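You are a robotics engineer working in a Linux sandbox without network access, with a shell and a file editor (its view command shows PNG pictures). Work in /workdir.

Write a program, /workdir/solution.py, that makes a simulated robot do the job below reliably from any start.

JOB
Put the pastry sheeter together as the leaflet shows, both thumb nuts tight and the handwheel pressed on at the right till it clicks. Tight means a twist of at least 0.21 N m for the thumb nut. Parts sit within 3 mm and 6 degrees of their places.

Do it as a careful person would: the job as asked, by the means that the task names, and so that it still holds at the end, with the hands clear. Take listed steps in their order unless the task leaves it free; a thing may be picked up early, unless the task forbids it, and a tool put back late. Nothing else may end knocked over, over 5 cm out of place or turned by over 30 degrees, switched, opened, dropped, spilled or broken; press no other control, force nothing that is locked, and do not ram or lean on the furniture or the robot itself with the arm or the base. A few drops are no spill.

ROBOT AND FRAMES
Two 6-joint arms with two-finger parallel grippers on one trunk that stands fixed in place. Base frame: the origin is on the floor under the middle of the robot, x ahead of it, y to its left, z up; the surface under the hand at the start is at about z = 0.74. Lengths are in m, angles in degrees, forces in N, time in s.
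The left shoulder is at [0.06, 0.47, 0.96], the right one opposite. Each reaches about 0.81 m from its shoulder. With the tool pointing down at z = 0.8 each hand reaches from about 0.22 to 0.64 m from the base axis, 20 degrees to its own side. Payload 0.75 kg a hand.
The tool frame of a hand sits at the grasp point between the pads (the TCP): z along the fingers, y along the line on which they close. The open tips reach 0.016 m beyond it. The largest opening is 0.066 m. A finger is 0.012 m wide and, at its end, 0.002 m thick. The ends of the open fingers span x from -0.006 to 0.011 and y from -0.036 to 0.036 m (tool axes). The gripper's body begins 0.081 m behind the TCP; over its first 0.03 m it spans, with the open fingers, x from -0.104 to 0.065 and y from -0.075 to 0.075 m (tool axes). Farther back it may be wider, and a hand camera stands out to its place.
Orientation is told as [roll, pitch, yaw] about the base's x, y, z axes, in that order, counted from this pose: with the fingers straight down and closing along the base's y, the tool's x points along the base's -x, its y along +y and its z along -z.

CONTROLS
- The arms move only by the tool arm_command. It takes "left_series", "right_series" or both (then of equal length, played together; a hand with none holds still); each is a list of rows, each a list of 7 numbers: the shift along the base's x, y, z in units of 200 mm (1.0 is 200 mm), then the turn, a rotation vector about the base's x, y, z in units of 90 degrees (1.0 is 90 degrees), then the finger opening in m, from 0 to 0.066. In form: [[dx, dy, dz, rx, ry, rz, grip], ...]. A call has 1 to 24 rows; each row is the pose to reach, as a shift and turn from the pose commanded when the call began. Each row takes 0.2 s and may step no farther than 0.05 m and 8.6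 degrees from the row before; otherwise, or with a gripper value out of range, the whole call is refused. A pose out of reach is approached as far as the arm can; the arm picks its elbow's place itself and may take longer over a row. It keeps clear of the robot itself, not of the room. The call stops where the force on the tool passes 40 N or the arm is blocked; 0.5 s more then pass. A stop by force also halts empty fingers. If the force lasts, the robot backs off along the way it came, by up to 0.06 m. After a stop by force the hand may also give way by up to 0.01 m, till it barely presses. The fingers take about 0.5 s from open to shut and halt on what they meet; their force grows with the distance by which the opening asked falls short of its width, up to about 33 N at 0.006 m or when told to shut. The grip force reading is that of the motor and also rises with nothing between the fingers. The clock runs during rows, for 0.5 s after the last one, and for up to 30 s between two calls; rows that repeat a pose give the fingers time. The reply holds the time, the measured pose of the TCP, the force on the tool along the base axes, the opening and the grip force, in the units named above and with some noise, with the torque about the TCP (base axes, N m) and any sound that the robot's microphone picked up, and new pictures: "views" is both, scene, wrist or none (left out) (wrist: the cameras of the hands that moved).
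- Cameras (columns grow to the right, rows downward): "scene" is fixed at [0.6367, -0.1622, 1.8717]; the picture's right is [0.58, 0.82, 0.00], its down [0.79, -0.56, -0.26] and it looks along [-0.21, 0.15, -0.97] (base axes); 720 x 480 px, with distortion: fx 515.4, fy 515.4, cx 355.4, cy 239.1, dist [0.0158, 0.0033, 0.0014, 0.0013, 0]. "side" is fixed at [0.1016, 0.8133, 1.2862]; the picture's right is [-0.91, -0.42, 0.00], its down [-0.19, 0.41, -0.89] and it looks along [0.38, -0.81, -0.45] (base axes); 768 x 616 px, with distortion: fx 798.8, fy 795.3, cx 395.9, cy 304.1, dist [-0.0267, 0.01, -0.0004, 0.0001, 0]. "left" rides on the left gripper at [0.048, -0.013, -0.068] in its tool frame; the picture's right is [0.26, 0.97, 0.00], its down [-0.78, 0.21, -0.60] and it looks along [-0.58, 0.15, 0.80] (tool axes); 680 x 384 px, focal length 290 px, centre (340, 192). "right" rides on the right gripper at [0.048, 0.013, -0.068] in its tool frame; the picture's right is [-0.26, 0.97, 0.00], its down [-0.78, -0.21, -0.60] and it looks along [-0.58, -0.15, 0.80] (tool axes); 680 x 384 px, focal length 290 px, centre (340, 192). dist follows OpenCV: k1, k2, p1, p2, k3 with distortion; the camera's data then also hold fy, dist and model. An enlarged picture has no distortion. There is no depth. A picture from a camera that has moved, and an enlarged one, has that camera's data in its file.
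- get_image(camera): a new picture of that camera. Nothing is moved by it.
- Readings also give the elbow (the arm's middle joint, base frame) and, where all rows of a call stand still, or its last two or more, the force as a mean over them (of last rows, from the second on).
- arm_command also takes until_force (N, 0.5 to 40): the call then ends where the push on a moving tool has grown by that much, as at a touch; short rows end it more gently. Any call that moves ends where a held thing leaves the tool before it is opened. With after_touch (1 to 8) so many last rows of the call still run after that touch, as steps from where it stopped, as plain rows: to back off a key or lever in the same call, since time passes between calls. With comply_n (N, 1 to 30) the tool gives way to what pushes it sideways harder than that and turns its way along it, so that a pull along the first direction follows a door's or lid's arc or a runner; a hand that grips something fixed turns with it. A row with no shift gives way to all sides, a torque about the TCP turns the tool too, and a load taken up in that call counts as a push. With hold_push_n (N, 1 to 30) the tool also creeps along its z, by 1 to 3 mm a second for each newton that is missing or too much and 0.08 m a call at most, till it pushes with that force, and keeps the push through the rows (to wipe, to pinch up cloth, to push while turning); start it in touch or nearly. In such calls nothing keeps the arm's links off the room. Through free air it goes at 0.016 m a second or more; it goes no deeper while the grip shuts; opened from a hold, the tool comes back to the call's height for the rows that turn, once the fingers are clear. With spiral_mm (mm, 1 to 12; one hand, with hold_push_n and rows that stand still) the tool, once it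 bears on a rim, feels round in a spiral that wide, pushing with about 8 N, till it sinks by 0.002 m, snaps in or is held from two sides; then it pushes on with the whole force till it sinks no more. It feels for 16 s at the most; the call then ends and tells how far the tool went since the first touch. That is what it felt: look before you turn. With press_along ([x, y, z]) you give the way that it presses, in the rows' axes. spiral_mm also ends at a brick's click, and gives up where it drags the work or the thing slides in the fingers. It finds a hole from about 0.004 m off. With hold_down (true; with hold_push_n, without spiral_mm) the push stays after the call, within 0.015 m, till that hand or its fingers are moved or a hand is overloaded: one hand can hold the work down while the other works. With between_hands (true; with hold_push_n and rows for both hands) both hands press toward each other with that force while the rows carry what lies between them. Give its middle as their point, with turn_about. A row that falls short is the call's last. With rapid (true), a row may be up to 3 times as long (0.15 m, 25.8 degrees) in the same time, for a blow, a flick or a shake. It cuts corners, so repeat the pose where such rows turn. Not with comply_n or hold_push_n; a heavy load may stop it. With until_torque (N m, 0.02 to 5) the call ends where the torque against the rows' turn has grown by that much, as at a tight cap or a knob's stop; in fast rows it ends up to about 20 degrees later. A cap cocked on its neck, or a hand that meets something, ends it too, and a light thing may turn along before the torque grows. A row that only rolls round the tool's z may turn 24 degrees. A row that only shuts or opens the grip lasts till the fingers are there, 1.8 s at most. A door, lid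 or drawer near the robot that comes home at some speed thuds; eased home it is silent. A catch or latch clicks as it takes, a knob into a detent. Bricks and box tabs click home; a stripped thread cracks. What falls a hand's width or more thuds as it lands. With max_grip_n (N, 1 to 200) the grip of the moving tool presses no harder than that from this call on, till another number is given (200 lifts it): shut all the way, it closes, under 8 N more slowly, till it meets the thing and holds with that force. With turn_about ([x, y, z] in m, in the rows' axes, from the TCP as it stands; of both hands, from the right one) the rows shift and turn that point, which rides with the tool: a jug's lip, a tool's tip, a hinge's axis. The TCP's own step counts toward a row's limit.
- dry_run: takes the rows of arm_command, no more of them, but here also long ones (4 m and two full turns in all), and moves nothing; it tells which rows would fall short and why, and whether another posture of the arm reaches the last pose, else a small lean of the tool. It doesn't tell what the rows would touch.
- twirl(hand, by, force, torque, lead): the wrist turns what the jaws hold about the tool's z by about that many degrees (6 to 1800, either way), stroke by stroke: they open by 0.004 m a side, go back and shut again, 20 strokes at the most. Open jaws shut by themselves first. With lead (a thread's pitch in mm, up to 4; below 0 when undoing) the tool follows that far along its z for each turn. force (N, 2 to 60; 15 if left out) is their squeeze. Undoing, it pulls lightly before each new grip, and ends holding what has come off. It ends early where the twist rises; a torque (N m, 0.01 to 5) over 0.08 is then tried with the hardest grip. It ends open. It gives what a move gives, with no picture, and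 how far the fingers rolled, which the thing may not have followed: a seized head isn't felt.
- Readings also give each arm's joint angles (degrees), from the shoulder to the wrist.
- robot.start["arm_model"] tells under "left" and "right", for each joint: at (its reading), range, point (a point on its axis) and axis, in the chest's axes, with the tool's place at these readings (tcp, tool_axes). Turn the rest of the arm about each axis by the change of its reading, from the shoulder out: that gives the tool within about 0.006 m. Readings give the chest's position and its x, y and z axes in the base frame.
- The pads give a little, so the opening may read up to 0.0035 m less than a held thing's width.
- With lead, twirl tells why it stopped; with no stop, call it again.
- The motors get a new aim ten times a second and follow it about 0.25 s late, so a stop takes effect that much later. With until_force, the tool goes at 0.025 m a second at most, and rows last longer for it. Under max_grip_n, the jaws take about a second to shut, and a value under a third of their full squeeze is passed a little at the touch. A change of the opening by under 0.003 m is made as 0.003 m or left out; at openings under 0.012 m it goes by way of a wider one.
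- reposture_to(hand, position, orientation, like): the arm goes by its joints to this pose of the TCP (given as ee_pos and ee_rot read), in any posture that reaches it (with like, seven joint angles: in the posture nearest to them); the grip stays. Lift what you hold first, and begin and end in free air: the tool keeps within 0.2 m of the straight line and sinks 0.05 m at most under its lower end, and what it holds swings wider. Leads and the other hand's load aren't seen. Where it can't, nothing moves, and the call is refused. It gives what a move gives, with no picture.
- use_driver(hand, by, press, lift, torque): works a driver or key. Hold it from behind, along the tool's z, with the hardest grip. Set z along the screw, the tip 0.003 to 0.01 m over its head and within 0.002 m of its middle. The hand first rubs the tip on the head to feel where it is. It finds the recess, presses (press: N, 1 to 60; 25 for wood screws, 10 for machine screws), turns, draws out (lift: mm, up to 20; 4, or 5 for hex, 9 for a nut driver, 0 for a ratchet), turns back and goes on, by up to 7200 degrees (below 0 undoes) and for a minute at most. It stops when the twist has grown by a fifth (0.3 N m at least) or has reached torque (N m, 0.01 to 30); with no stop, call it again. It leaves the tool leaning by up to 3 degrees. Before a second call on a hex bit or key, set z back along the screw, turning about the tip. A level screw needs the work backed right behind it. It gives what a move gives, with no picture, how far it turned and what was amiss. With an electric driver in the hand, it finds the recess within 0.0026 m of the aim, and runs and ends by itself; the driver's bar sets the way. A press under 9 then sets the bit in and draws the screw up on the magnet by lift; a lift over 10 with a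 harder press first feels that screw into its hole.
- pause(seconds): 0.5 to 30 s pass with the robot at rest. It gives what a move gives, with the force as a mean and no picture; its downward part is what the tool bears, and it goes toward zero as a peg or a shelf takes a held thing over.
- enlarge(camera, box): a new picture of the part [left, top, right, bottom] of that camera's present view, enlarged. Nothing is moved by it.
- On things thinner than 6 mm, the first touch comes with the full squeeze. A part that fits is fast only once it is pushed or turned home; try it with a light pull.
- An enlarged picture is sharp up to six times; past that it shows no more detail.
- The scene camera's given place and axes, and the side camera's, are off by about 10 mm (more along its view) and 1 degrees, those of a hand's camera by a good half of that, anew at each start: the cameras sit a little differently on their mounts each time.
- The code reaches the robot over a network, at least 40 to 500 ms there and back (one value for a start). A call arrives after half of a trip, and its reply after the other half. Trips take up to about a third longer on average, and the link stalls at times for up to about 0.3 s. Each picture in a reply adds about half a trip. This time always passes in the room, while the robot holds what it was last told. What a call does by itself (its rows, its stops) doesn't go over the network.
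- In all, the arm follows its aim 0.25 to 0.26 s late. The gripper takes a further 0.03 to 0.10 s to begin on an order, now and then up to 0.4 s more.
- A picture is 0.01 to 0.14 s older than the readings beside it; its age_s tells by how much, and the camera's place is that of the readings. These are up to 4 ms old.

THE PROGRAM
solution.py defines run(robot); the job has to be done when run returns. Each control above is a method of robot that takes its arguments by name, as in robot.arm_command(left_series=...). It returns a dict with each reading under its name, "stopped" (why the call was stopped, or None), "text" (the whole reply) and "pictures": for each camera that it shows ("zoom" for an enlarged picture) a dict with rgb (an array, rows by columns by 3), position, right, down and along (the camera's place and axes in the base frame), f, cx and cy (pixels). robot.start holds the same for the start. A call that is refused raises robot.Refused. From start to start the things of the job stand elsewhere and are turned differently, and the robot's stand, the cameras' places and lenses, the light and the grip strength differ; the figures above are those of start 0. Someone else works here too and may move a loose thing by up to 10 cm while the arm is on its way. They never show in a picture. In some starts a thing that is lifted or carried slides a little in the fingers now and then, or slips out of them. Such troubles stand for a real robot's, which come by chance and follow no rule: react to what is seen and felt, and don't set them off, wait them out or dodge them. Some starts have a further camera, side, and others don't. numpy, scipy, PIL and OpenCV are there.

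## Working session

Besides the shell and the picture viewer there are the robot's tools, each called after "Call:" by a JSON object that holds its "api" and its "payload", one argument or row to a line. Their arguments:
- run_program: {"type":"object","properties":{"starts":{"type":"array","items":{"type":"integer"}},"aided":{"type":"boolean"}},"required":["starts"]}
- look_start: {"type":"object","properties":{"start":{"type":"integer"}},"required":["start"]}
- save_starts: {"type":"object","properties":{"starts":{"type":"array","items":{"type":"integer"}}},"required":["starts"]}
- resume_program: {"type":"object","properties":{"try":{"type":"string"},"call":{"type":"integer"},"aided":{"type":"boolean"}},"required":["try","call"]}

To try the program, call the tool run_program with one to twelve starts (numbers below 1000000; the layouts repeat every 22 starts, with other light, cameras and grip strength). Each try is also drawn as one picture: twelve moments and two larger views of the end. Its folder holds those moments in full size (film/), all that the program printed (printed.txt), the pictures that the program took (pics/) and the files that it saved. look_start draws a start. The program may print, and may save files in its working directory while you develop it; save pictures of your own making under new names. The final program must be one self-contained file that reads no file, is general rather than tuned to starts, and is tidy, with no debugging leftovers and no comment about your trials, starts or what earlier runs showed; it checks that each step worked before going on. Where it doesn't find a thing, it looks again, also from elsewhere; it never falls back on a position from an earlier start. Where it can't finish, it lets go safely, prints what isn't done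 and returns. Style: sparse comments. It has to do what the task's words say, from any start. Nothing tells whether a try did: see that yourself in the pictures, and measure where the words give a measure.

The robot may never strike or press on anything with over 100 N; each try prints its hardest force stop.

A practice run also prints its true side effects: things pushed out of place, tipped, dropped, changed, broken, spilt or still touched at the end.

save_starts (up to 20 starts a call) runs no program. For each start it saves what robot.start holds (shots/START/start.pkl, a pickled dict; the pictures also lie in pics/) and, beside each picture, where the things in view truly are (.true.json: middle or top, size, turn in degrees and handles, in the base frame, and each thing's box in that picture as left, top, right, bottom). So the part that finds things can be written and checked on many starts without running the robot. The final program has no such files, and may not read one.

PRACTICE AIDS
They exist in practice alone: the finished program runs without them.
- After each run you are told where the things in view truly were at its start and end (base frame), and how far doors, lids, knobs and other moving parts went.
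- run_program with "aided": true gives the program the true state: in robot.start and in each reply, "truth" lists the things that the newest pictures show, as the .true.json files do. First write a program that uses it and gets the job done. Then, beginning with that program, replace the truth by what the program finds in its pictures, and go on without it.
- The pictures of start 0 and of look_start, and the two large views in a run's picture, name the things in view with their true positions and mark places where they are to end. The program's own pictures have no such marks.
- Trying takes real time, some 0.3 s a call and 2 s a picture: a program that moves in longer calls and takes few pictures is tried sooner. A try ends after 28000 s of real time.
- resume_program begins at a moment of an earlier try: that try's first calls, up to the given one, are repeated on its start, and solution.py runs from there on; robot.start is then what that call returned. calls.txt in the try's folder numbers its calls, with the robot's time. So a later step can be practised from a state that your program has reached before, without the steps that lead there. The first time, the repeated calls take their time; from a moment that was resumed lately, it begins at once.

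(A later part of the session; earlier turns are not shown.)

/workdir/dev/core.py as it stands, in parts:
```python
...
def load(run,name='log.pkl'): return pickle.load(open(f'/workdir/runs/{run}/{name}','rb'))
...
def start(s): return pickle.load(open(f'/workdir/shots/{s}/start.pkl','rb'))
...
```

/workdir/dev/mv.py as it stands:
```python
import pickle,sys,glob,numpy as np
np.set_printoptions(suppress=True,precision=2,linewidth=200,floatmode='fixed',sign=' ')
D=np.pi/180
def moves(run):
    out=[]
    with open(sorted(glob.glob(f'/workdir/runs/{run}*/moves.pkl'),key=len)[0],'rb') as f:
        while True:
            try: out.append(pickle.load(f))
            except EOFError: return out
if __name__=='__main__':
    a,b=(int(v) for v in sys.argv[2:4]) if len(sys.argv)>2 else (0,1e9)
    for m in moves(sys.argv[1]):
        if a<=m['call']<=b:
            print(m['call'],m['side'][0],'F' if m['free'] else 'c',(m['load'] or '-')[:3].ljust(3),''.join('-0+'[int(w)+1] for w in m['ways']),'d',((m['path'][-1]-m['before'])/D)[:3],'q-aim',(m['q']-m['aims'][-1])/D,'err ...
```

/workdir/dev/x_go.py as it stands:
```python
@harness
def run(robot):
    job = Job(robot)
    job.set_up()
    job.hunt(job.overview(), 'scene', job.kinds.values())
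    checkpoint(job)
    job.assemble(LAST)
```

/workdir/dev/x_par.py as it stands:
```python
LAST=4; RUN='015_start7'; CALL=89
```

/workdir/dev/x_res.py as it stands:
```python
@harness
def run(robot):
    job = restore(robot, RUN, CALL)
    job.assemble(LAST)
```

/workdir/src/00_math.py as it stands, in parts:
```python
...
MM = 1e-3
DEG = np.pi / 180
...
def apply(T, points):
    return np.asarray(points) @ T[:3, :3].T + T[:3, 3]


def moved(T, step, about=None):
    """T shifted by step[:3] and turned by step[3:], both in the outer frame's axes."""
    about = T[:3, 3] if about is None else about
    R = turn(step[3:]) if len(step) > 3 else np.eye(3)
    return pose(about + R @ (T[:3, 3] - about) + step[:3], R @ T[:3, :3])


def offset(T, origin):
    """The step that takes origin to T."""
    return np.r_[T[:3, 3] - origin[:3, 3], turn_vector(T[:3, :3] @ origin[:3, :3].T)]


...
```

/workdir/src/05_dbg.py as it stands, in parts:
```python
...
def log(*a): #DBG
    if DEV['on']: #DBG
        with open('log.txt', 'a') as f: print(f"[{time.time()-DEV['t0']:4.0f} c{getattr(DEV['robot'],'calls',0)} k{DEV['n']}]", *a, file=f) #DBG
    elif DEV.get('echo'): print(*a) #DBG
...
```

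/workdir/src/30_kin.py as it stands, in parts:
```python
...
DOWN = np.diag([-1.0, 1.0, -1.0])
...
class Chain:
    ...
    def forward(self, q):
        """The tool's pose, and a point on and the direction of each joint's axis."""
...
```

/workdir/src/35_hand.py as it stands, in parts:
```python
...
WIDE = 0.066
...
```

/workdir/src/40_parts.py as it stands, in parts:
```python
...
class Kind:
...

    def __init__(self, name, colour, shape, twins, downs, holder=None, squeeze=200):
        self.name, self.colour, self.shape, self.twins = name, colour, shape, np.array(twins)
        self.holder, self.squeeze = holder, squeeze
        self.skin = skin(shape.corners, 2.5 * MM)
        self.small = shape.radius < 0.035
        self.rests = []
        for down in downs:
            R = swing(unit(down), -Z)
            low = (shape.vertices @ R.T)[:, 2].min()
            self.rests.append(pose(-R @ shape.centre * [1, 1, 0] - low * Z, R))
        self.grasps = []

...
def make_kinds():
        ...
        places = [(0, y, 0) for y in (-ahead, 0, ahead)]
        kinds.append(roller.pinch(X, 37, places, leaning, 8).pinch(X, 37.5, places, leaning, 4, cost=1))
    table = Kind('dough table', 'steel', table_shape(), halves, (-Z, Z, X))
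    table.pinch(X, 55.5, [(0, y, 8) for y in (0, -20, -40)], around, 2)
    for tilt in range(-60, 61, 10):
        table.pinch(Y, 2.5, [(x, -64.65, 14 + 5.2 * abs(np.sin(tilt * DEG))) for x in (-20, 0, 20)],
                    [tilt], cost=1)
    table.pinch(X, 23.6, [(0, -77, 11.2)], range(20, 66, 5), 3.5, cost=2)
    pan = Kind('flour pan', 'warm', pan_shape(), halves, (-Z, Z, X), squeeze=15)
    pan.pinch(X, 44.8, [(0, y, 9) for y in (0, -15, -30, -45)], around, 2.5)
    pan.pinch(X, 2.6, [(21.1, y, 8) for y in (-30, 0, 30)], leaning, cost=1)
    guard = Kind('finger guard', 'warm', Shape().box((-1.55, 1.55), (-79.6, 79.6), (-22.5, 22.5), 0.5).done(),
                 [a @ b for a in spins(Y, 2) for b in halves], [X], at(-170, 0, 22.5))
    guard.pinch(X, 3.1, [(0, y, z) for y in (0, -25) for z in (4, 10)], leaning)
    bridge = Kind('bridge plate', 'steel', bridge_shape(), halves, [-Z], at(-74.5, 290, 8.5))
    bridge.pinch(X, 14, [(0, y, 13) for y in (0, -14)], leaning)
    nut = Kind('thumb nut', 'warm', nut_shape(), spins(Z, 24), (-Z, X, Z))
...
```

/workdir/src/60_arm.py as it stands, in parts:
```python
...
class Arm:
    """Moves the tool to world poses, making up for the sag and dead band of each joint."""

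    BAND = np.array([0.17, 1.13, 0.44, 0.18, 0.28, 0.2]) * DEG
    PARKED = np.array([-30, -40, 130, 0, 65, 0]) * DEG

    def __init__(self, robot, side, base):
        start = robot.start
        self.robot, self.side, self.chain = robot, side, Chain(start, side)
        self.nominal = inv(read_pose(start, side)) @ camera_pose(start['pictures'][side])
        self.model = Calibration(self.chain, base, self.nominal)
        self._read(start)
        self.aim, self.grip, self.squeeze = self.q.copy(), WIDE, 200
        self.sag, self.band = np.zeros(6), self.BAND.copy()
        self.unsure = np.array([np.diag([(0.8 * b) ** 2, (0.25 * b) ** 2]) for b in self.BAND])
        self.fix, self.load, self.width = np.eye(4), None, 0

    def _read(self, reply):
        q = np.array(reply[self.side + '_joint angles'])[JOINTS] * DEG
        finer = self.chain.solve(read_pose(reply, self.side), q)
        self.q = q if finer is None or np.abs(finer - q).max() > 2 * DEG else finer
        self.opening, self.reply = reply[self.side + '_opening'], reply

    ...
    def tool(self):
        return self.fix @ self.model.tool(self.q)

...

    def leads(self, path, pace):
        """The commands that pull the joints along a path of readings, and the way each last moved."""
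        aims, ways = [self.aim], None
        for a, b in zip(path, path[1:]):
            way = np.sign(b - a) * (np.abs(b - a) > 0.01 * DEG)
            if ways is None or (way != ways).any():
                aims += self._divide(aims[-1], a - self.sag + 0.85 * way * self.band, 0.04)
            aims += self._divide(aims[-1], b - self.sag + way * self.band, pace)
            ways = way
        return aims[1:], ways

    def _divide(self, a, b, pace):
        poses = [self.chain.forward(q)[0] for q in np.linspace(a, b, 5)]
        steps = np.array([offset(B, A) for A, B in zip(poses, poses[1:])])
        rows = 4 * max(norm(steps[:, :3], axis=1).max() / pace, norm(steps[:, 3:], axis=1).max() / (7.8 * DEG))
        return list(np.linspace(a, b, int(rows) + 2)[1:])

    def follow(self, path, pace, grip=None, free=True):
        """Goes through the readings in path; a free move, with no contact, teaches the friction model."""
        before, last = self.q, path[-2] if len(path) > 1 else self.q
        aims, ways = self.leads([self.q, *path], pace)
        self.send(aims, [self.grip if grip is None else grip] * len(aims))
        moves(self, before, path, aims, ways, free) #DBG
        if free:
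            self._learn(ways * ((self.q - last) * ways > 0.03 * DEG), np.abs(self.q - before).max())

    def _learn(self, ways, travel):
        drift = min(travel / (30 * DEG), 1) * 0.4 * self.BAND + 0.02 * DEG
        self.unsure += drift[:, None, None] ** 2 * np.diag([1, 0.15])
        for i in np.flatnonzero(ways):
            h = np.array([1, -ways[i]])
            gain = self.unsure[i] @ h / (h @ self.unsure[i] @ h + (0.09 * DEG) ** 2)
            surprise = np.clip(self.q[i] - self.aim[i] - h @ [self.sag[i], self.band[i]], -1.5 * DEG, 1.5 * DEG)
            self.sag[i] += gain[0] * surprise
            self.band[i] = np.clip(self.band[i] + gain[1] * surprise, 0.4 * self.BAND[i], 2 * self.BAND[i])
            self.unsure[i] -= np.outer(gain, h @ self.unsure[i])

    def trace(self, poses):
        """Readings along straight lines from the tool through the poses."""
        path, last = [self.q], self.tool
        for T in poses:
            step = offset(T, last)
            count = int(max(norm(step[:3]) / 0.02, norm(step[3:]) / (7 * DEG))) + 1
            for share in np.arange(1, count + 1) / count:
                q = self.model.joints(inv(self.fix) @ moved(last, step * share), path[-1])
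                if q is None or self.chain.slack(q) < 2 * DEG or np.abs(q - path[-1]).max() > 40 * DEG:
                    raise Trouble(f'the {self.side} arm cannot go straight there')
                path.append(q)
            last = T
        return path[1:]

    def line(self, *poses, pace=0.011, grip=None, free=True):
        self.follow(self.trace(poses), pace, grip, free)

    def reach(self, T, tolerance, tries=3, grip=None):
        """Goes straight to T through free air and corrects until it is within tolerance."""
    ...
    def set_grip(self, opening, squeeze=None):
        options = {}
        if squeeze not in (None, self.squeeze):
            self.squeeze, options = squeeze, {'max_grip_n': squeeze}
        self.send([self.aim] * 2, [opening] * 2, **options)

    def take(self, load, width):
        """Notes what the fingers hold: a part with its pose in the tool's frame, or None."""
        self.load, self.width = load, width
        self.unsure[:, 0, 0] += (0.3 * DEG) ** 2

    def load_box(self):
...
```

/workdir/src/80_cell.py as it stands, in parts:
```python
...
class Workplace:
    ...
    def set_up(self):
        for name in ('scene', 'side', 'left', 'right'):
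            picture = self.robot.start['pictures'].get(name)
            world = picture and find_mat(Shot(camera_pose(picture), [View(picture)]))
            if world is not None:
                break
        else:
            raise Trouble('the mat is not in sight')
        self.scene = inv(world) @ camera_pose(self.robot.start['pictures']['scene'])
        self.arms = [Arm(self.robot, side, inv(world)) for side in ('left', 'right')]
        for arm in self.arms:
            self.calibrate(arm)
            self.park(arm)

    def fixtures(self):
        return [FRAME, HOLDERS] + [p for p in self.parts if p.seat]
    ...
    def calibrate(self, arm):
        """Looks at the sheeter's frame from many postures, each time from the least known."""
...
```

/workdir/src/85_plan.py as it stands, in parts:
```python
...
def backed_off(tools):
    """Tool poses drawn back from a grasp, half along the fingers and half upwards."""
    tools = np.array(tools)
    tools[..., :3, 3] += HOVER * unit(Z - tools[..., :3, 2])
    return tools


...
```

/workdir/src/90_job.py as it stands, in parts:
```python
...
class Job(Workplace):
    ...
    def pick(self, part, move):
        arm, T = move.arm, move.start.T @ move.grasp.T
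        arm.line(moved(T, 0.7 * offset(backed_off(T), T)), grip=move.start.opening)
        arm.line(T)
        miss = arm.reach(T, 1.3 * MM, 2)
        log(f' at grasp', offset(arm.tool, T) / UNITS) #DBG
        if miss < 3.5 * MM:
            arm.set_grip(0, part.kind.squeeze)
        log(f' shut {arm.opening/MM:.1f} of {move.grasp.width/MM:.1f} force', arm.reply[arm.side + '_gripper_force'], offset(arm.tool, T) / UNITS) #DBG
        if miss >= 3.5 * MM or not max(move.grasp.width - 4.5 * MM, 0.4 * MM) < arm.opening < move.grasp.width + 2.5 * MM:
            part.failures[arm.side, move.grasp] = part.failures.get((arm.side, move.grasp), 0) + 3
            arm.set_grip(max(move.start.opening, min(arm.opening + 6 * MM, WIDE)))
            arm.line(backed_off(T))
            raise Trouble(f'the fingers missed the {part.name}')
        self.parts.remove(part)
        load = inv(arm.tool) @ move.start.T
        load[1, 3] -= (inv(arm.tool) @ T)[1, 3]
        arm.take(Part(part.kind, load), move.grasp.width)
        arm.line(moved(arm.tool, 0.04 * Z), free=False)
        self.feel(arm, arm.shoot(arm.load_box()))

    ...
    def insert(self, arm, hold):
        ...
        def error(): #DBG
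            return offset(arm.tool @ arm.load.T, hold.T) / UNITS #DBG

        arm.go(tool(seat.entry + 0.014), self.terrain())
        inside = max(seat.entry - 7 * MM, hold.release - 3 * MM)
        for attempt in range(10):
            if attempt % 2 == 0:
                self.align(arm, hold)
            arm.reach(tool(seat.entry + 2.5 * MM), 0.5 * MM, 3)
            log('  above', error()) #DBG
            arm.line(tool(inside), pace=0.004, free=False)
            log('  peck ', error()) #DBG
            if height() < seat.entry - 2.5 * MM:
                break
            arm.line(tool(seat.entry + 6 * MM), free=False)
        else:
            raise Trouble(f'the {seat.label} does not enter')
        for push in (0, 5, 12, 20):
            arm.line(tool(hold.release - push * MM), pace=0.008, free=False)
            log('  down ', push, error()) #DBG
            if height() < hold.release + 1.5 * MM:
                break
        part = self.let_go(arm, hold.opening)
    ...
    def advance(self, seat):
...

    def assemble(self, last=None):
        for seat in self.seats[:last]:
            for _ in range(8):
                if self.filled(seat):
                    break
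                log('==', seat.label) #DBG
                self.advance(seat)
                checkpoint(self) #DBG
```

```bash
cd /workdir/dev && export OMP_NUM_THREADS=1 && cat > fr7.py <<'E'
import pickle,numpy as np
np.set_printoptions(suppress=True,precision=2,linewidth=170)
R=pickle.load(open('fr5.pkl','rb'))
F=np.arange(5,900,0.25)
for j in range(6):
  for mode in(0,1):
    tot=np.zeros(len(F)); each=[]
    for k,(tau,off,way,mv,dq,q,big) in R.items():
        t=tau[:,j]; w=way[:,j]; m=mv[:,j]
        A=np.c_[np.ones(len(t)),t*(j in(1,3,4)),-w,-w*abs(t)*(j==1)]; c=np.linalg.lstsq(A[m],off[m,j],rcond=None)[0]; r=(off[:,j]-A@c)[m]*(w[m] if mode else 1)
        p=np.abs(np.exp(1j*np.outer(F,q[m,j]))@r)**2*2/len(r)/(r@r); tot+=p/6; each.append((F[p.argmax()],round(p.max(),2)))
    print(j,mode,'best',F[tot.argmax()],f'{tot.max():.2f}',[(float(a),float(b)) for a,b in each])
E
python3 fr7.py
```

```text
0 0 best 172.75 0.09 [(170.25, 0.15), (691.0, 0.18), (404.0, 0.24), (25.0, 0.22), (50.5, 0.17), (15.75, 0.18)]
0 1 best 853.5 0.07 [(18.75, 0.15), (611.0, 0.17), (855.25, 0.12), (634.25, 0.21), (415.0, 0.15), (873.75, 0.15)]
1 0 best 34.75 0.08 [(85.75, 0.17), (676.5, 0.19), (319.75, 0.21), (270.5, 0.16), (184.5, 0.18), (333.75, 0.2)]
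1 1 best 612.25 0.07 [(67.5, 0.16), (158.0, 0.2), (226.0, 0.17), (481.25, 0.18), (192.75, 0.19), (728.75, 0.12)]
2 0 best 21.25 0.08 [(59.75, 0.24), (647.75, 0.15), (162.25, 0.16), (454.0, 0.22), (300.0, 0.16), (87.75, 0.21)]
2 1 best 222.75 0.08 [(229.5, 0.21), (340.0, 0.26), (772.75, 0.16), (313.25, 0.19), (161.25, 0.25), (860.5, 0.21)]
3 0 best 167.25 0.10 [(131.0, 0.21), (152.5, 0.22), (161.5, 0.15), (289.0, 0.18), (168.75, 0.22), (79.0, 0.16)]
3 1 best 9.25 0.10 [(619.0, 0.18), (90.25, 0.2), (436.25, 0.18), (10.25, 0.32), (579.5, 0.16), (9.25, 0.22)]
4 0 best 657.0 0.11 [(132.25, 0.23), (656.75, 0.18), (201.5, 0.27), (100.25, 0.24), (43.25, 0.15), (180.0, 0.19)]
4 1 best 625.5 0.08 [(870.25, 0.2), (108.75, 0.22), (427.75, 0.18), (625.25, 0.29), (329.0, 0.16), (396.5, 0.16)]
5 0 best 599.0 0.10 [(561.5, 0.18), (618.25, 0.29), (608.0, 0.24), (216.25, 0.28), (589.0, 0.18), (677.5, 0.23)]
5 1 best 542.0 0.07 [(703.25, 0.18), (414.75, 0.16), (532.5, 0.25), (208.75, 0.24), (146.25, 0.19), (889.5, 0.25)]
```

```bash
cd /workdir && python3 - <<'E'
s=open('/workdir/src/60_arm.py').read()
s=s.replace('''    BAND = np.array([0.17, 1.13, 0.44, 0.18, 0.28, 0.2]) * DEG
''','''    BAND = np.array([0.19, 0.5, 0.41, 0.15, 0.22, 0.2]) * DEG
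    JITTER = np.array([0.1, 0.15, 0.22, 0.15, 0.19, 0.19]) * DEG
    DROOP = np.array([0, 0.185, 0.102, 0.75, 0.4, 0]) * DEG
    YIELD = np.array([1.0, 0.6, 0.8, 4.0, 2.5, 4.0]) * DEG
''')
s=s.replace('''        self.aim, self.grip, self.squeeze = self.q.copy(), WIDE, 200
        self.sag, self.band = np.zeros(6), self.BAND.copy()
        self.unsure = np.array([np.diag([(0.8 * b) ** 2, (0.25 * b) ** 2]) for b in self.BAND])
''','''        self.aim, self.grip, self.squeeze = self.q.copy(), WIDE, 200
        self.sag, self.band = np.zeros((2, 6))
        self.unsure = np.array([np.eye(2) * (0.5 * j) ** 2 for j in self.JITTER])
''')
a=s.index("    def leads("); b=s.index("    def _divide(")
s=s[:a]+'''    def synchronise(self):
        """Makes the robot's commanded pose known again; rows are steps from it."""
        self.aim = self.q - self.play(self.q)[0]
        T = self.chain.forward(self.aim)[0]
        angles = Rotation.from_matrix(T[:3, :3] @ DOWN).as_euler('xyz', degrees=True)
        like = np.insert(self.aim / DEG, 2, 0)
        self._read(self.robot.reposture_to(hand=self.side, position=T[:3, 3].tolist(),
                                           orientation=angles.tolist(), like=like.tolist()))

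    def play(self, q):
        """How far the joints hang from their commands in this posture, and their dead bands."""
        T, points, axes = self.chain.forward(q)

        def torque(place, weight, joints):
            return (axes * np.cross(place - points, -weight * Z)).sum(1) * (np.arange(6) < joints)

        own = (torque(0.35 * points[1] + 0.65 * points[2], 7.7, 2) + torque((points[2] + points[4]) / 2, 7.3, 3)
               + torque(apply(T, -0.135 * Z), 8.8, 5))
        load = torque(apply(T @ self.load.T, self.load.shape.centre), self.load.kind.weight, 6) if self.load else 0
        drag = 0.08 * DEG * np.abs(own + load) * (np.arange(6) == 1)
        return self.sag + self.DROOP * own + self.YIELD * load, self.band + self.BAND + drag

    def leads(self, path, pace):
        """The commands that pull the joints along a path of readings, and the way each last moved."""
        aims, ways = [self.aim], None
        for a, b in zip(path, path[1:]):
            way = np.sign(b - a) * (np.abs(b - a) > 0.35 * self.JITTER)
            if ways is None or (way != ways).any():
                sag, band = self.play(a)
                aims += self._divide(aims[-1], a - sag + 0.8 * way * band, 0.04)
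            sag, band = self.play(b)
            aims += self._divide(aims[-1], b - sag + way * band, pace)
            ways = way
        return aims[1:], ways

'''+s[b:]
a=s.index("    def _learn("); b=s.index("    def trace(")
s=s[:a]+'''    def _learn(self, ways, travel):
        self.unsure += (min(travel / (60 * DEG), 1) * 0.25 + 0.05) ** 2 * self.JITTER[:, None, None] ** 2 * np.eye(2)
        sag, band = self.play(self.q)
        surprises = np.clip(self.q - self.aim - sag + ways * band, -3 * self.JITTER, 3 * self.JITTER)
        for i in np.flatnonzero(ways):
            h = np.array([1, -ways[i]])
            gain = self.unsure[i] @ h / (h @ self.unsure[i] @ h + self.JITTER[i] ** 2)
            self.sag[i] += gain[0] * surprises[i]
            self.band[i] = np.clip(self.band[i] + gain[1] * surprises[i], -0.5 * self.BAND[i], self.BAND[i])
            self.unsure[i] -= np.outer(gain, h @ self.unsure[i])

'''+s[b:]
s=s.replace("self._learn(ways * ((self.q - last) * ways > 0.03 * DEG), np.abs(self.q - before).max())",
 "self._learn(ways * ((path[-1] - last) * ways > 2 * self.JITTER), np.abs(self.q - before).max())")
s=s.replace("        self.unsure[:, 0, 0] += (0.3 * DEG) ** 2\n","        self.unsure[:, 0, 0] += (0.4 * self.JITTER) ** 2\n")
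open('/workdir/src/60_arm.py','w').write(s)

s=open('/workdir/src/80_cell.py').read()
s=s.replace('''        for arm in self.arms:
            self.calibrate(arm)
''','''        for arm in self.arms:
            arm.synchronise()
        for arm in self.arms:
            self.calibrate(arm)
''')
open('/workdir/src/80_cell.py','w').write(s)

s=open('/workdir/src/40_parts.py').read()
s=s.replace("holder=None, squeeze=200):","holder=None, weight=0.3):")
s=s.replace("self.holder, self.squeeze = holder, squeeze","self.holder, self.weight = holder, weight")
s=s.replace(", squeeze=15)",")")
open('/workdir/src/40_parts.py','w').write(s)

s=open('/workdir/src/90_job.py').read()
s=s.replace("arm.set_grip(0, part.kind.squeeze)","arm.set_grip(0)")
s=s.replace('''        arm.line(moved(T, 0.7 * offset(backed_off(T), T)), grip=move.start.opening)
        arm.line(T)
        miss = arm.reach(T, 1.3 * MM, 2)
''','''        arm.line(moved(T, 0.7 * offset(backed_off(T), T)), moved(T, 1.0 * MM * Z), grip=move.start.opening)
        miss = arm.reach(T, 2.2 * MM, 4)
''')
s=s.replace('''            arm.reach(tool(seat.entry + 2.5 * MM), 0.5 * MM, 3)
''','''            arm.line(tool(seat.entry + 6 * MM))
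''')
s=s.replace("arm.line(tool(seat.entry + 6 * MM), free=False)","arm.line(tool(seat.entry + 12 * MM), free=False)")
s=s.replace('''                self.advance(seat)
''','''                try:
                    self.advance(seat)
                except Trouble as trouble:
                    log('TROUBLE', trouble) #DBG
                    self.recover()
''')
s=s.replace('''    def assemble(''','''    def recover(self):
        for arm in self.arms:
            if not arm.parked:
                arm.synchronise()

    def assemble(''')
open('/workdir/src/90_job.py','w').write(s)
E
echo "LAST=13" > dev/x_par.py; dev/mk.sh dev/x_par.py dev/x_go.py && echo ok
```

```text
ok
```

Call:
{"api": "run_program", "payload": {
  "starts": [0,7,13]
}}

```text
start 0: the program ran to its end; ended at 1162 s after 617 calls; force stops 5, the hardest at 40 N; side effects: sh bridge is still touched; picture: runs/019_start0/film.png
truly, at the start (base frame, m): flour pan middle [0.354, -0.331, 0.763], turned -101.0 degrees; lower bearing middle [0.407, 0.236, 0.768], turned -177.0 degrees; lower bearing middle [0.351, 0.204, 0.768], turned -1.0 degrees; gap block middle [0.431, 0.154, 0.775], turned 113.0 degrees; gap block middle [0.521, 0.404, 0.775], turned -32.0 degrees; top block middle [0.498, 0.126, 0.768], turned -110.0 degrees; top block middle [0.426, 0.355, 0.768], turned 93.0 degrees; steel roller middle [0.563, 0.251, 0.777], turned -11.0 degrees; wooden roller middle [0.643, 0.243, 0.777], turned -11.0 degrees; dough table middle [0.439, -0.317, 0.766], turned -101.0 degrees; dough table middle [0.487, -0.439, 0.766], turned -102.0 degrees; finger guard middle [0.331, 0.011, 0.777], turned -101.0 degrees; bridge plate middle [0.482, 0.276, 0.777],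 turned -101.0 degrees; thumb nut middle [0.282, -0.286, 0.764], turned -101.0 degrees; thumb nut middle [0.354, -0.45, 0.749], turned 172.0 degrees; handwheel middle [0.314, -0.188, 0.793], turned -11.0 degrees
truly, at the end (base frame, m): flour pan middle [0.534, -0.243, 0.763], turned 77.0 degrees; lower bearing middle [0.515, 0.06, 0.808], turned -102.0 degrees; lower bearing middle [0.481, -0.107, 0.808], turned 78.0 degrees; gap block middle [0.481, -0.107, 0.842], turned 78.0 degrees; gap block middle [0.515, 0.06, 0.842], turned 78.0 degrees; top block middle [0.497, 0.126, 0.768], turned -110.0 degrees; top block middle [0.515, 0.06, 0.876], turned -101.0 degrees; steel roller middle [0.497, -0.032, 0.815], turned -12.0 degrees; wooden roller middle [0.499, -0.024, 0.856], turned -12.0 degrees; dough table middle [0.436, -0.011, 0.832], turned -102.0 degrees; dough table middle [0.558, -0.035, 0.832], turned 78.0 degrees; finger guard middle [0.469, 0.004, 0.835], turned -74.0 degrees; bridge plate middle [0.499, -0.019, 0.938], turned -102.0 degrees; thumb nut middle [0.282, -0.285, 0.764], turned -101.0 degrees; thumb nut middle [0.354, -0.45, 0.749], turned 172.0 degrees; handwheel middle [0.314, -0.188, 0.793], turned -11.0 degrees

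start 7: the program ran to its end; ended at 1378 s after 572 calls; force stops 0; side effects: sh bridge is still touched; picture: runs/019_start7/film.png
truly, at the start (base frame, m): flour pan middle [0.375, -0.377, 0.763], turned -88.0 degrees; lower bearing middle [0.339, 0.1, 0.768], turned -59.0 degrees; lower bearing middle [0.287, 0.327, 0.768], turned 3.0 degrees; gap block middle [0.373, 0.437, 0.757], turned -149.0 degrees; gap block middle [0.228, 0.211, 0.775], turned -24.0 degrees; top block middle [0.264, 0.079, 0.768], turned -94.0 degrees; top block middle [0.444, 0.089, 0.768], turned 128.0 degrees; steel roller middle [0.445, 0.237, 0.777], turned 2.0 degrees; wooden roller middle [0.525, 0.248, 0.777], turned 2.0 degrees; dough table middle [0.46, -0.366, 0.766], turned 93.0 degrees; dough table middle [0.607, -0.397, 0.765], turned -151.0 degrees; finger guard middle [0.275, -0.05, 0.777], turned -88.0 degrees; bridge plate middle [0.361, 0.242, 0.777], turned -88.0 degrees; thumb nut middle [0.252, -0.339, 0.764], turned 165.0 degrees; thumb nut middle [0.275, -0.414, 0.764], turned 38.0 degrees; handwheel middle [0.303, -0.248, 0.793], turned 2.0 degrees
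truly, at the end (base frame, m): flour pan middle [0.548, -0.265, 0.763], turned -88.0 degrees; lower bearing middle [0.448, -0.13, 0.808], turned -88.0 degrees; lower bearing middle [0.442, 0.04, 0.808], turned -88.0 degrees; gap block middle [0.443, 0.04, 0.842], turned 92.0 degrees; gap block middle [0.228, 0.211, 0.775], turned -24.0 degrees; top block middle [0.448, -0.13, 0.871], turned -88.0 degrees; top block middle [0.443, 0.04, 0.876], turned -88.0 degrees; steel roller middle [0.445, -0.052, 0.815], turned 2.0 degrees; wooden roller middle [0.448, -0.044, 0.854], turned 8.0 degrees; dough table middle [0.508, -0.042, 0.832], turned -88.0 degrees; dough table middle [0.383, -0.047, 0.832], turned -88.0 degrees; finger guard middle [0.41, -0.047, 0.884], turned -88.0 degrees; bridge plate middle [0.444, -0.046, 0.939], turned 92.0 degrees; thumb nut middle [0.252, -0.339, 0.764], turned 165.0 degrees; thumb nut middle [0.275, -0.414, 0.764], turned 38.0 degrees; handwheel middle [0.303, -0.248, 0.793], turned 2.0 degrees

start 13: the program ran to its end; ended at 553 s after 281 calls; force stops 0; side effects: none; picture: runs/019_start13/film.png
truly, at the start (base frame, m): flour pan middle [0.382, -0.3, 0.763], turned -89.0 degrees; lower bearing middle [0.367, 0.451, 0.768], turned 129.0 degrees; lower bearing middle [0.269, 0.4, 0.768], turned 123.0 degrees; gap block middle [0.388, 0.196, 0.775], turned -84.0 degrees; gap block middle [0.296, 0.267, 0.775], turned -89.0 degrees; top block middle [0.272, 0.229, 0.768], turned -74.0 degrees; top block middle [0.279, 0.177, 0.768], turned 101.0 degrees; steel roller middle [0.465, 0.313, 0.777], turned 1.0 degrees; wooden roller middle [0.545, 0.322, 0.777], turned 1.0 degrees; dough table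 middle [0.462, -0.269, 0.766], turned -89.0 degrees; dough table middle [0.552, -0.268, 0.766], turned -89.0 degrees; finger guard middle [0.289, 0.029, 0.777], turned -89.0 degrees; bridge plate middle [0.38, 0.32, 0.777], turned -89.0 degrees; thumb nut middle [0.263, -0.304, 0.764], turned -12.0 degrees; thumb nut middle [0.28, -0.418, 0.749], turned -13.0 degrees; handwheel middle [0.313, -0.169, 0.793], turned 1.0 degrees
truly, at the end (base frame, m): flour pan middle [0.459, 0.032, 0.781], turned 92.0 degrees; lower bearing middle [0.458, 0.117, 0.808], turned -89.0 degrees; lower bearing middle [0.46, -0.054, 0.808], turned -89.0 degrees; gap block middle [0.46, -0.054, 0.842], turned -89.0 degrees; gap block middle [0.458, 0.117, 0.842], turned 91.0 degrees; top block middle [0.458, 0.116, 0.876], turned 91.0 degrees; top block middle [0.279, 0.177, 0.768], turned 101.0 degrees; steel roller middle [0.459, 0.023, 0.815], turned 1.0 degrees; wooden roller middle [0.458, 0.032, 0.856], turned 1.0 degrees; dough table middle [0.462, -0.269, 0.766], turned -89.0 degrees; dough table middle [0.552, -0.268, 0.766], turned -89.0 degrees; finger guard middle [0.289, 0.029, 0.777], turned -89.0 degrees; bridge plate middle [0.38, 0.32, 0.777], turned -89.0 degrees; thumb nut middle [0.263, -0.304, 0.764], turned -12.0 degrees; thumb nut middle [0.28, -0.418, 0.749], turned -13.0 degrees; handwheel middle [0.313, -0.169, 0.793], turned 1.0 degrees
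^^^^^^^^^^^^^^^^^^^^^^^^^
                                       orientation=angles.tolist(), like=like.tolist()))
                                       ^^^^^^^^^^^^^^^^^^^^^^^^^^^^^^^^^^^^^^^^^^^^^^^^
  File "solution.py", line 2000, in call
    out = f(**k)
           ~~~~~~~~~~~~^^
Refused: it found no way there; nothing moved
```

```bash
cd /workdir/runs && sed -n '/checkpoint/,$p' 019_start13/log.txt | grep -v '^ \|^Traceback' | sed 's/ sd \[.*//; s/^\[ *[0-9]* /[/' | cut -c1-130
```

```text
[c68 k31] checkpoint 68
[c68 k31] == flour pan
[c68 k31]  plan flour pan: right g179 w3 cost 7.9 via 0 tilt [15, 17] open 16 rel 0 
[c70 k31]  recheck flour pan 0.72 0.72 n 378 p=[ -80.7 -329.8   -1.6] r=[-0.2  1.6  0.1] by [-0.79 -1.12 -0.96]
[c72 k32]  at grasp [ 0.33  1.75  0.65  0.01 -0.21 -0.13]
[c73 k32]  shut 1.9 of 2.6 force 33.3 [ 0.23  1.85  0.55  0.01 -0.21 -0.03]
[c75 k32]  feel 0.72 n 251 scale 1 [-0.03 -0.57 -0.21  0.56  0.6  -0.45]
[c75 k33]  plan flour pan: right g221 w3 cost 5.7 via 0 tilt [17] open 16 rel 0 
[c78 k33]  feel 0.69 n 254 scale 0.4 [ 0.8   0.8  -1.8   0.2   2.28  1.71]
[c78 k34]   sight right wrong 0.8 score 0.76 n 148 [ 0.13 -0.86 -0.24 -0.11  0.12 -0.06]
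[c79 k35]   above [ 4.83  2.33 26.63  0.97 -0.79 -0.54]
[c80 k35]   peck  [ 0.19  1.41  5.02  0.59 -0.67  0.66]
[c82 k35]   above [-3.24  1.14 11.47  0.14  0.24  0.45]
[c83 k35]   peck  [ 1.5   2.09  3.11  0.57 -0.42 -0.26]
[c84 k35]   down  0 [ 0.52  0.06  1.32 -0.04 -0.15  0.04]
[c89 k35]   sight right wrong 0.7 score 0.78 n 854 [-0.27 -1.13  0.21 -0.08 -0.21 -0.05]
[c89 k36]  inspect flour pan 0.64 n 617 [ 0.99  3.29  2.38 -2.68 -2.67 -0.35]
[c89 k37] checkpoint 89
[c89 k37] == left lower bearing
[c89 k37]  plan left lower bearing: left g66 w21 cost 1.4 via 0 tilt [45, 45] open 34 rel 2 
[c94 k37]  recheck lower bearing 0.80 0.80 n 498 p=[-88.1 420.3  -2.6] r=[ 0.7  0.2 38.5] by [-1.18 -0.1  -2.53]
[c94 k37]    identify 0.81 rank 2.05 vs 2.04 p=[-88.1 420.3  -2.4] r=[ 0.6  0.2 38.5]
[c96 k38]  at grasp [ 1.09  0.98 -0.41 -0.18 -0.12  0.36]
[c97 k38]  shut 20.2 of 20.7 force 33.1 [ 1.08  1.07 -0.61 -0.18 -0.12  0.46]
[c100 k38]  feel 0.86 n 839 scale 1 [-0.05 -0.06 -0.2   1.06 -0.25  0.27]
[c100 k39]  plan left lower bearing: left g240 w21 cost 0.8 via 0 tilt [45] open 34 rel 2 
[c104 k39]  feel 0.86 n 776 scale 0.4 [ 0.02  0.03 -0.03 -0.14  0.1  -0.07]
[c104 k40]   sight left wrong 0.6 score 0.82 n 459 [-0.27 -0.41  1.5   0.08  0.05  0.17]
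[c105 k41]   above [  0.73  -1.27 100.83  -0.09  -0.11  -0.04]
[c106 k41]   peck  [ 0.42  0.17 88.94 -0.12 -0.19  0.2 ]
[c107 k41]   down  0 [-0.1   0.25  0.11  0.23 -0.17  0.11]
[c112 k41]   sight left wrong 0.6 score 0.88 n 1235 [ 0.02 -0.37  1.24  0.18  0.03  0.13]
[c112 k42]  inspect left lower bearing 0.80 n 384 [-0.23  0.17  0.29 -0.49  0.58 -0.26]
[c112 k43] checkpoint 112
[c112 k43] == right lower bearing
[c112 k43]  plan right lower bearing: left g18 w21 cost 4.0 via 0 tilt [45, 45] open 34 rel 2 
[c116 k43]  recheck lower bearing 0.71 0.71 n 502 p=[-186.3  370.5   -1.8] r=[ 1.   0.3 31.5] by [-1.64 -0.2  -1.63]
[c116 k43]    identify 0.71 rank 1.80 vs 1.80 p=[-186.3  370.5   -1.7] r=[ 0.9  0.3 31.5]
[c117 k44]  at grasp [ 0.2  -1.08  0.2  -0.14  0.09 -0.28]
[c118 k44]  shut 20.2 of 20.7 force 33.1 [ 0.39 -1.41 -0.51 -0.15 -0.04 -0.22]
[c121 k44]  feel 0.85 n 858 scale 1 [ 0.22  0.1  -0.35  0.93 -0.25  0.96]
[c121 k45]  plan right lower bearing: left g240 w21 cost 2.3 via 0 tilt [45] open 34 rel 2 
[c125 k45]  feel 0.83 n 793 scale 0.4 [-0.06  0.02  0.04 -0.13  0.01 -0.03]
[c125 k46]   sight left wrong 0.6 score 0.86 n 509 [-0.8   0.43  0.4  -0.05  0.05  0.13]
[c126 k47]   above [  0.36  -1.29 103.52  -0.33  -0.17   0.07]
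[c127 k47]   peck  [ 3.31  0.44 92.87 -0.45 -0.96  0.37]
[c129 k47]   above [ 0.5   2.07 96.45  0.09  0.02  0.16]
[c130 k47]   peck  [ 0.22 -0.25 87.86  0.17 -0.3   0.01]
[c131 k47]   down  0 [ 0.29 -0.32  3.64 -0.01 -0.26  0.19]
[c132 k47]   down  5 [ 0.63 -0.46 -0.38 -0.07 -0.26 -0.3 ]
[c137 k47]   sight left wrong 0.6 score 0.85 n 729 [-0.85  0.72  0.42 -0.04  0.11  0.18]
[c137 k48]  inspect right lower bearing 0.72 n 75 [ 0.07 -0.38  0.29 -0.28 -0.29 -0.01]
[c137 k49] checkpoint 137
[c137 k49] == steel roller
[c137 k49]  plan steel roller: left g6 w37 cost 0.5 via 0 tilt [15, 21] open 50 rel 1 
[c140 k49]  recheck steel roller 0.78 0.78 n 236 p=[  9.1 289.1  20.1] r=[-0.3 -0.2 -0.4] by [-0.09 -0.25 -1.78]
[c142 k50]  at grasp [ 0.82  1.92 -0.26  0.16  0.05  0.01]
[c143 k50]  shut 37.1 of 37.0 force 32.6 [ 0.91  2.17 -0.67  0.04 -0.04  0.03]
[c145 k50]  feel 0.66 n 63 scale 1 [-1.34  0.04 -0.58 -0.08  0.76 -0.42]
[c145 k51]  plan steel roller: left g98 w37 cost 0.6 via 0 tilt [16] open 50 rel 1 
[c147 k51]  feel 0.72 n 64 scale 0.4 [ 0.7   0.   -0.01 -0.02 -0.47 -0.05]
[c147 k52]   sight left wrong 0.5 score 0.73 n 369 [-0.2   0.13  0.46 -0.06  0.01  0.01]
[c148 k53]   above [ 0.71  1.69 27.09  0.31  0.13  0.07]
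[c149 k53]   peck  [-0.54  0.03 15.6   0.3   0.05 -0.15]
[c150 k53]   down  0 [ 0.98 -0.27 -0.75  0.07  0.26  0.23]
[c155 k53]   sight left wrong 0.5 score 0.76 n 1270 [-0.32  0.43  0.27 -0.   -0.08  0.03]
[c155 k54]  inspect steel roller 0.76 n 263 [ 0.41  1.22 -0.73 -0.58 -1.98 -0.15]
[c155 k55] checkpoint 155
[c155 k55] == left gap block
[c155 k55]  plan left gap block: left g72 w21 cost 0.6 via 0 tilt [0, 0] open 34 rel 2 
[c159 k55]  recheck gap block 0.79 0.79 n 463 p=[-160.3  239.    -1. ] r=[1.2 0.4 0. ] by [-0.53  0.72 -0.9 ]
[c159 k55]    identify 0.79 rank 1.99 vs 1.99 p=[-160.3  239.    -1. ] r=[1.2 0.4 0.1]
[c160 k56]  at grasp [-0.52 -0.33  1.75 -0.1  -0.07  0.03]
[c161 k56]  shut 19.8 of 20.7 force 32.9 [-0.52 -0.33  1.35 -0.1  -0.07  0.03]
[c164 k56]  feel 0.84 n 777 scale 1 [ 0.21 -0.48  0.13  1.41 -0.09  0.06]
[c164 k57]  plan left gap block: left g384 w21 cost 0.4 via 0 tilt [1] open 34 rel 2 
[c168 k57]  feel 0.84 n 736 scale 0.4 [-0.01  0.    0.02 -0.03  0.02 -0.01]
[c168 k58]   sight left wrong 0.6 score 0.67 n 440 [-0.06 -0.24  0.68  0.03  0.05  0.15]
[c169 k59]   above [ 0.21 -0.39 73.82 -0.14 -0.15 -0.11]
[c170 k59]   peck  [ 0.68 -0.65 62.2  -0.15 -0.04 -0.16]
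[c171 k59]   down  0 [-0.11 -0.26  0.8  -0.01  0.2   0.06]
[c176 k59]   sight left wrong 0.6 score 0.77 n 771 [-0.55 -0.25  0.49  0.04 -0.12  0.09]
[c176 k60]  inspect left gap block 0.86 n 406 [ 0.17 -0.38 -0.52  0.11 -0.38  0.02]
[c176 k61] checkpoint 176
[c176 k61] == right gap block
[c176 k61]  plan right gap block: left g66 w21 cost 3.2 via 0 tilt [45, 45] open 34 rel 2 
[c179 k61]  recheck gap block 0.84 0.84 n 500 p=[-68.9 166.3  -1.1] r=[0.1 0.2 5.6] by [ 0.07  0.51 -1.  ]
[c179 k61]    identify 0.85 rank 2.15 vs 2.14 p=[-68.9 166.3  -1.1] r=[0.  0.2 5.6]
[c181 k62]  at grasp [ 0.67 -1.06  0.29 -0.02 -0.09  0.04]
[c182 k62]  shut 19.8 of 20.7 force 33.2 [ 0.37 -1.25 -0.42 -0.03  0.01  0.04]
[c185 k62]  feel 0.87 n 877 scale 1 [-0.03 -0.01 -0.11  0.78 -0.12 -0.13]
[c185 k63]  plan right gap block: left g384 w21 cost 2.1 via 0 tilt [45] open 34 rel 2 
[c188 k63]  feel 0.78 n 830 scale 0.4 [-0.   -0.05 -0.01  0.12  0.    0.02]
[c188 k64]   sight left wrong 0.5 score 0.84 n 387 [-0.61  0.3   0.4  -0.    0.04  0.11]
[c189 k65]   above [ 0.28  1.57 75.12 -0.22 -0.17  0.42]
[c190 k65]   peck  [ 0.2   0.3  62.32 -0.28 -0.21  0.1 ]
[c191 k65]   down  0 [ 0.37 -0.45  2.53  0.07 -0.29  0.25]
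[c196 k65]   sight left wrong 0.5 score 0.84 n 807 [-0.64  0.15  0.06  0.02  0.05  0.14]
[c196 k66]  inspect right gap block 0.81 n 375 [-0.11 -0.6   0.19 -0.76  0.46 -1.47]
[c196 k67] checkpoint 196
[c196 k67] == wooden roller
[c196 k67]  plan wooden roller: left g21 w37 cost 0.2 via 0 tilt [15, 21] open 50 rel 1 
[c198 k67]  recheck wooden roller 0.86 0.86 n 264 p=[ 89.4 290.   22.7] r=[ 0.7 -0.4 -0.1] by [0.61 1.02 0.38]
[c199 k68]  at grasp [ 0.72  1.04 -0.48  0.18  0.02 -0.02]
[c200 k68]  shut 36.8 of 37.0 force 33.2 [ 0.93  1.43 -0.59  0.18 -0.18  0.13]
[c202 k68]  feel 0.82 n 59 scale 1 [ 0.29  0.1   0.2   0.11  0.45 -0.21]
[c202 k69]  plan wooden roller: left g100 w37 cost 0.1 via 0 tilt [21] open 50 rel 1 
[c205 k69]  feel 0.69 n 58 scale 0.4 [-0.28 -0.32 -0.08 -0.13  0.03 -0.33]
[c205 k70]   sight left wrong 0.5 score 0.79 n 431 [ 0.25 -0.36  0.71 -0.01  0.11  0.12]
[c206 k71]   above [ 0.38 -0.51 29.35  0.29  0.    0.14]
[c207 k71]   peck  [ 0.92  0.45 14.43  0.19  0.22  0.32]
[c208 k71]   down  0 [ 0.59  0.29  1.3  -0.04  0.06  0.2 ]
[c212 k71]   sight left wrong 0.5 score 0.70 n 1146 [-0.44 -0.1   0.18 -0.04 -0.02 -0.05]
[c212 k72]  inspect wooden roller 0.85 n 227 [-0.48  0.75  0.17 -0.68 -0.45 -0.38]
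[c212 k73] checkpoint 212
[c212 k73] == left top block
[c212 k73]  plan left top block: left g166 w21 cost 0.5 via 0 tilt [15, 15] open 34 rel 1 
[c215 k73]  recheck top block 0.79 0.79 n 191 p=[-184.5  201.1   -0.1] r=[ 1.7  0.3 14.9] by [-0.81  0.66 -0.03]
[c215 k73]    identify 0.79 rank 1.74 vs 1.75 p=[-184.5  201.1   -0.1] r=[ 1.7  0.4 14.9]
[c216 k74]  at grasp [ 0.77 -1.22  0.24 -0.05 -0.1   0.08]
[c217 k74]  shut 19.8 of 20.7 force 33.0 [ 0.26 -0.53 -0.55 -0.09  0.    0.07]
[c220 k74]  feel 0.89 n 306 scale 1 [-0.3  -0.38  0.8   1.85 -0.35  0.42]
[c220 k75]  plan left top block: left g384 w21 cost 0.4 via 0 tilt [15] open 34 rel 1 
[c224 k75]  feel 0.90 n 311 scale 0.4 [ 0.07  0.05  0.08 -0.02  0.44 -0.11]
[c224 k76]   sight left wrong 0.5 score 0.73 n 579 [ 1.11  0.05  0.82 -0.05  0.13 -0.09]
[c225 k77]   above [-0.54  1.44 33.26  0.13  0.03  0.31]
[c226 k77]   peck  [ 0.24  0.33 21.82 -0.35 -0.37  0.1 ]
[c227 k77]   down  0 [ 0.45 -0.    2.93 -0.35 -0.48  0.11]
[c228 k77]   down  5 [ 1.01 -0.46  0.01 -0.35 -0.46 -0.1 ]
[c233 k77]   sight left wrong 0.5 score 0.75 n 805 [ 0.    0.12  0.4  -0.07  0.02  0.09]
[c233 k78]  inspect left top block 0.90 n 281 [-0.01 -0.17 -0.89  0.24  0.   -0.01]
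[c233 k79] checkpoint 233
[c233 k79] == right top block
[c233 k79]  plan right top block: left g272 w21 cost 2.9 via 0 tilt [60, 60] open 34 rel 6 
[c237 k79]  recheck top block 0.77 0.62 n 65 p=[-178.   148.    -0.3] r=[ 0.5  0.2 11.5] by [-0.36 -0.13 -0.36]
[c237 k79]    identify 0.59 rank 1.10 vs 1.15 p=[-178.3  148.    -0.1] r=[ 0.1  0.2 10.6]
[c242 k80]  at grasp [  7.56  -3.67  54.33  33.95  16.25 -13.19]
[c242 k80]  shut 33.6 of 20.7 force 0.0 [  7.56  -3.67  54.33  33.95  16.25 -13.19]
[c244 k80] TROUBLE the fingers missed the top block
[c245 k80] checkpoint 245
[c245 k80] == right top block
[c245 k80]  plan right top block: left g65 w21 cost 2.9 via 0 tilt [60, 60] open 34 rel 6 
[c248 k80]  recheck top block 0.80 0.72 n 83 p=[-177.2  148.3   -0.9] r=[ 0.3  0.3 10.5] by [ 0.78  0.4  -0.54]
[c248 k80]    identify 0.72 rank 1.40 vs 1.39 p=[-177.7  148.2   -0.6] r=[-0.   0.3 10.2]
[c253 k81]  at grasp [-19.18   8.04  80.76  49.1   17.72 -16.29]
[c253 k81]  shut 33.6 of 20.7 force 0.1 [-19.18   8.04  80.76  49.1   17.72 -16.29]
[c255 k81] TROUBLE the fingers missed the top block
[c256 k81] checkpoint 256
[c256 k81] == right top block
[c256 k81]  plan right top block: left g161 w21 cost 2.9 via 0 tilt [60, 60] open 34 rel 6 
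[c259 k81]  recheck top block 0.67 0.45 n 24 p=[-177.3  148.2   -0.9] r=[ 0.3  0.3 10.8] by [-0.1  -0.13 -0.01]
[c259 k81]    identify 0.41 rank 0.64 vs 0.73 p=[-198.4  148.8   16.3] r=[-3.4 90.2  3.6]
[c267 k82]  at grasp [-36.35  18.86  93.24  55.11  14.   -16.05]
[c267 k82]  shut 33.6 of 20.7 force 0.1 [-36.35  18.86  93.24  55.11  14.   -16.05]
[c269 k82] TROUBLE the fingers missed the top block
[c270 k82] checkpoint 270
[c270 k82] == right top block
[c270 k82]  plan right top block: left g176 w21 cost 2.9 via 0 tilt [60, 60] open 34 rel 6 
[c273 k82]  recheck top block 0.00 0.00 n 0 p=[-177.3  148.2   -0.9] r=[ 0.3  0.3 10.8] by [0. 0. 0.]
[c273 k82]    identify 0.00 rank 0.00 vs 0.00 None
[c273 k83] TROUBLE the top block is no longer where it was
[c274 k83] checkpoint 274
[c274 k83] == right top block
[c277 k83] overview 0.68
[c278 k85]  examine scene [-176.  154.    8.] [('top block', 0.75)] p=[-177.7  147.9    0. ] r=[ 0.2  0.1 10.3]
[c278 k85]  plan right top block: left g65 w21 cost 2.9 via 0 tilt [60, 60] open 34 rel 6 
[c280 k85]  recheck top block 0.00 0.00 n 0 p=[-177.7  147.9    0. ] r=[ 0.2  0.1 10.3] by [0. 0. 0.]
[c280 k85]    identify 0.00 rank 0.00 vs 0.00 None
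[c280 k86] TROUBLE the top block is no longer where it was
[c281 k86] Traceback (most recent call last):
<run_path>.Trouble: the top block is no longer where it was

During handling of the above exception, another exception occurred:

Refused: it found no way there; nothing moved

[c281 k86] END cpu 85 rss 233
```

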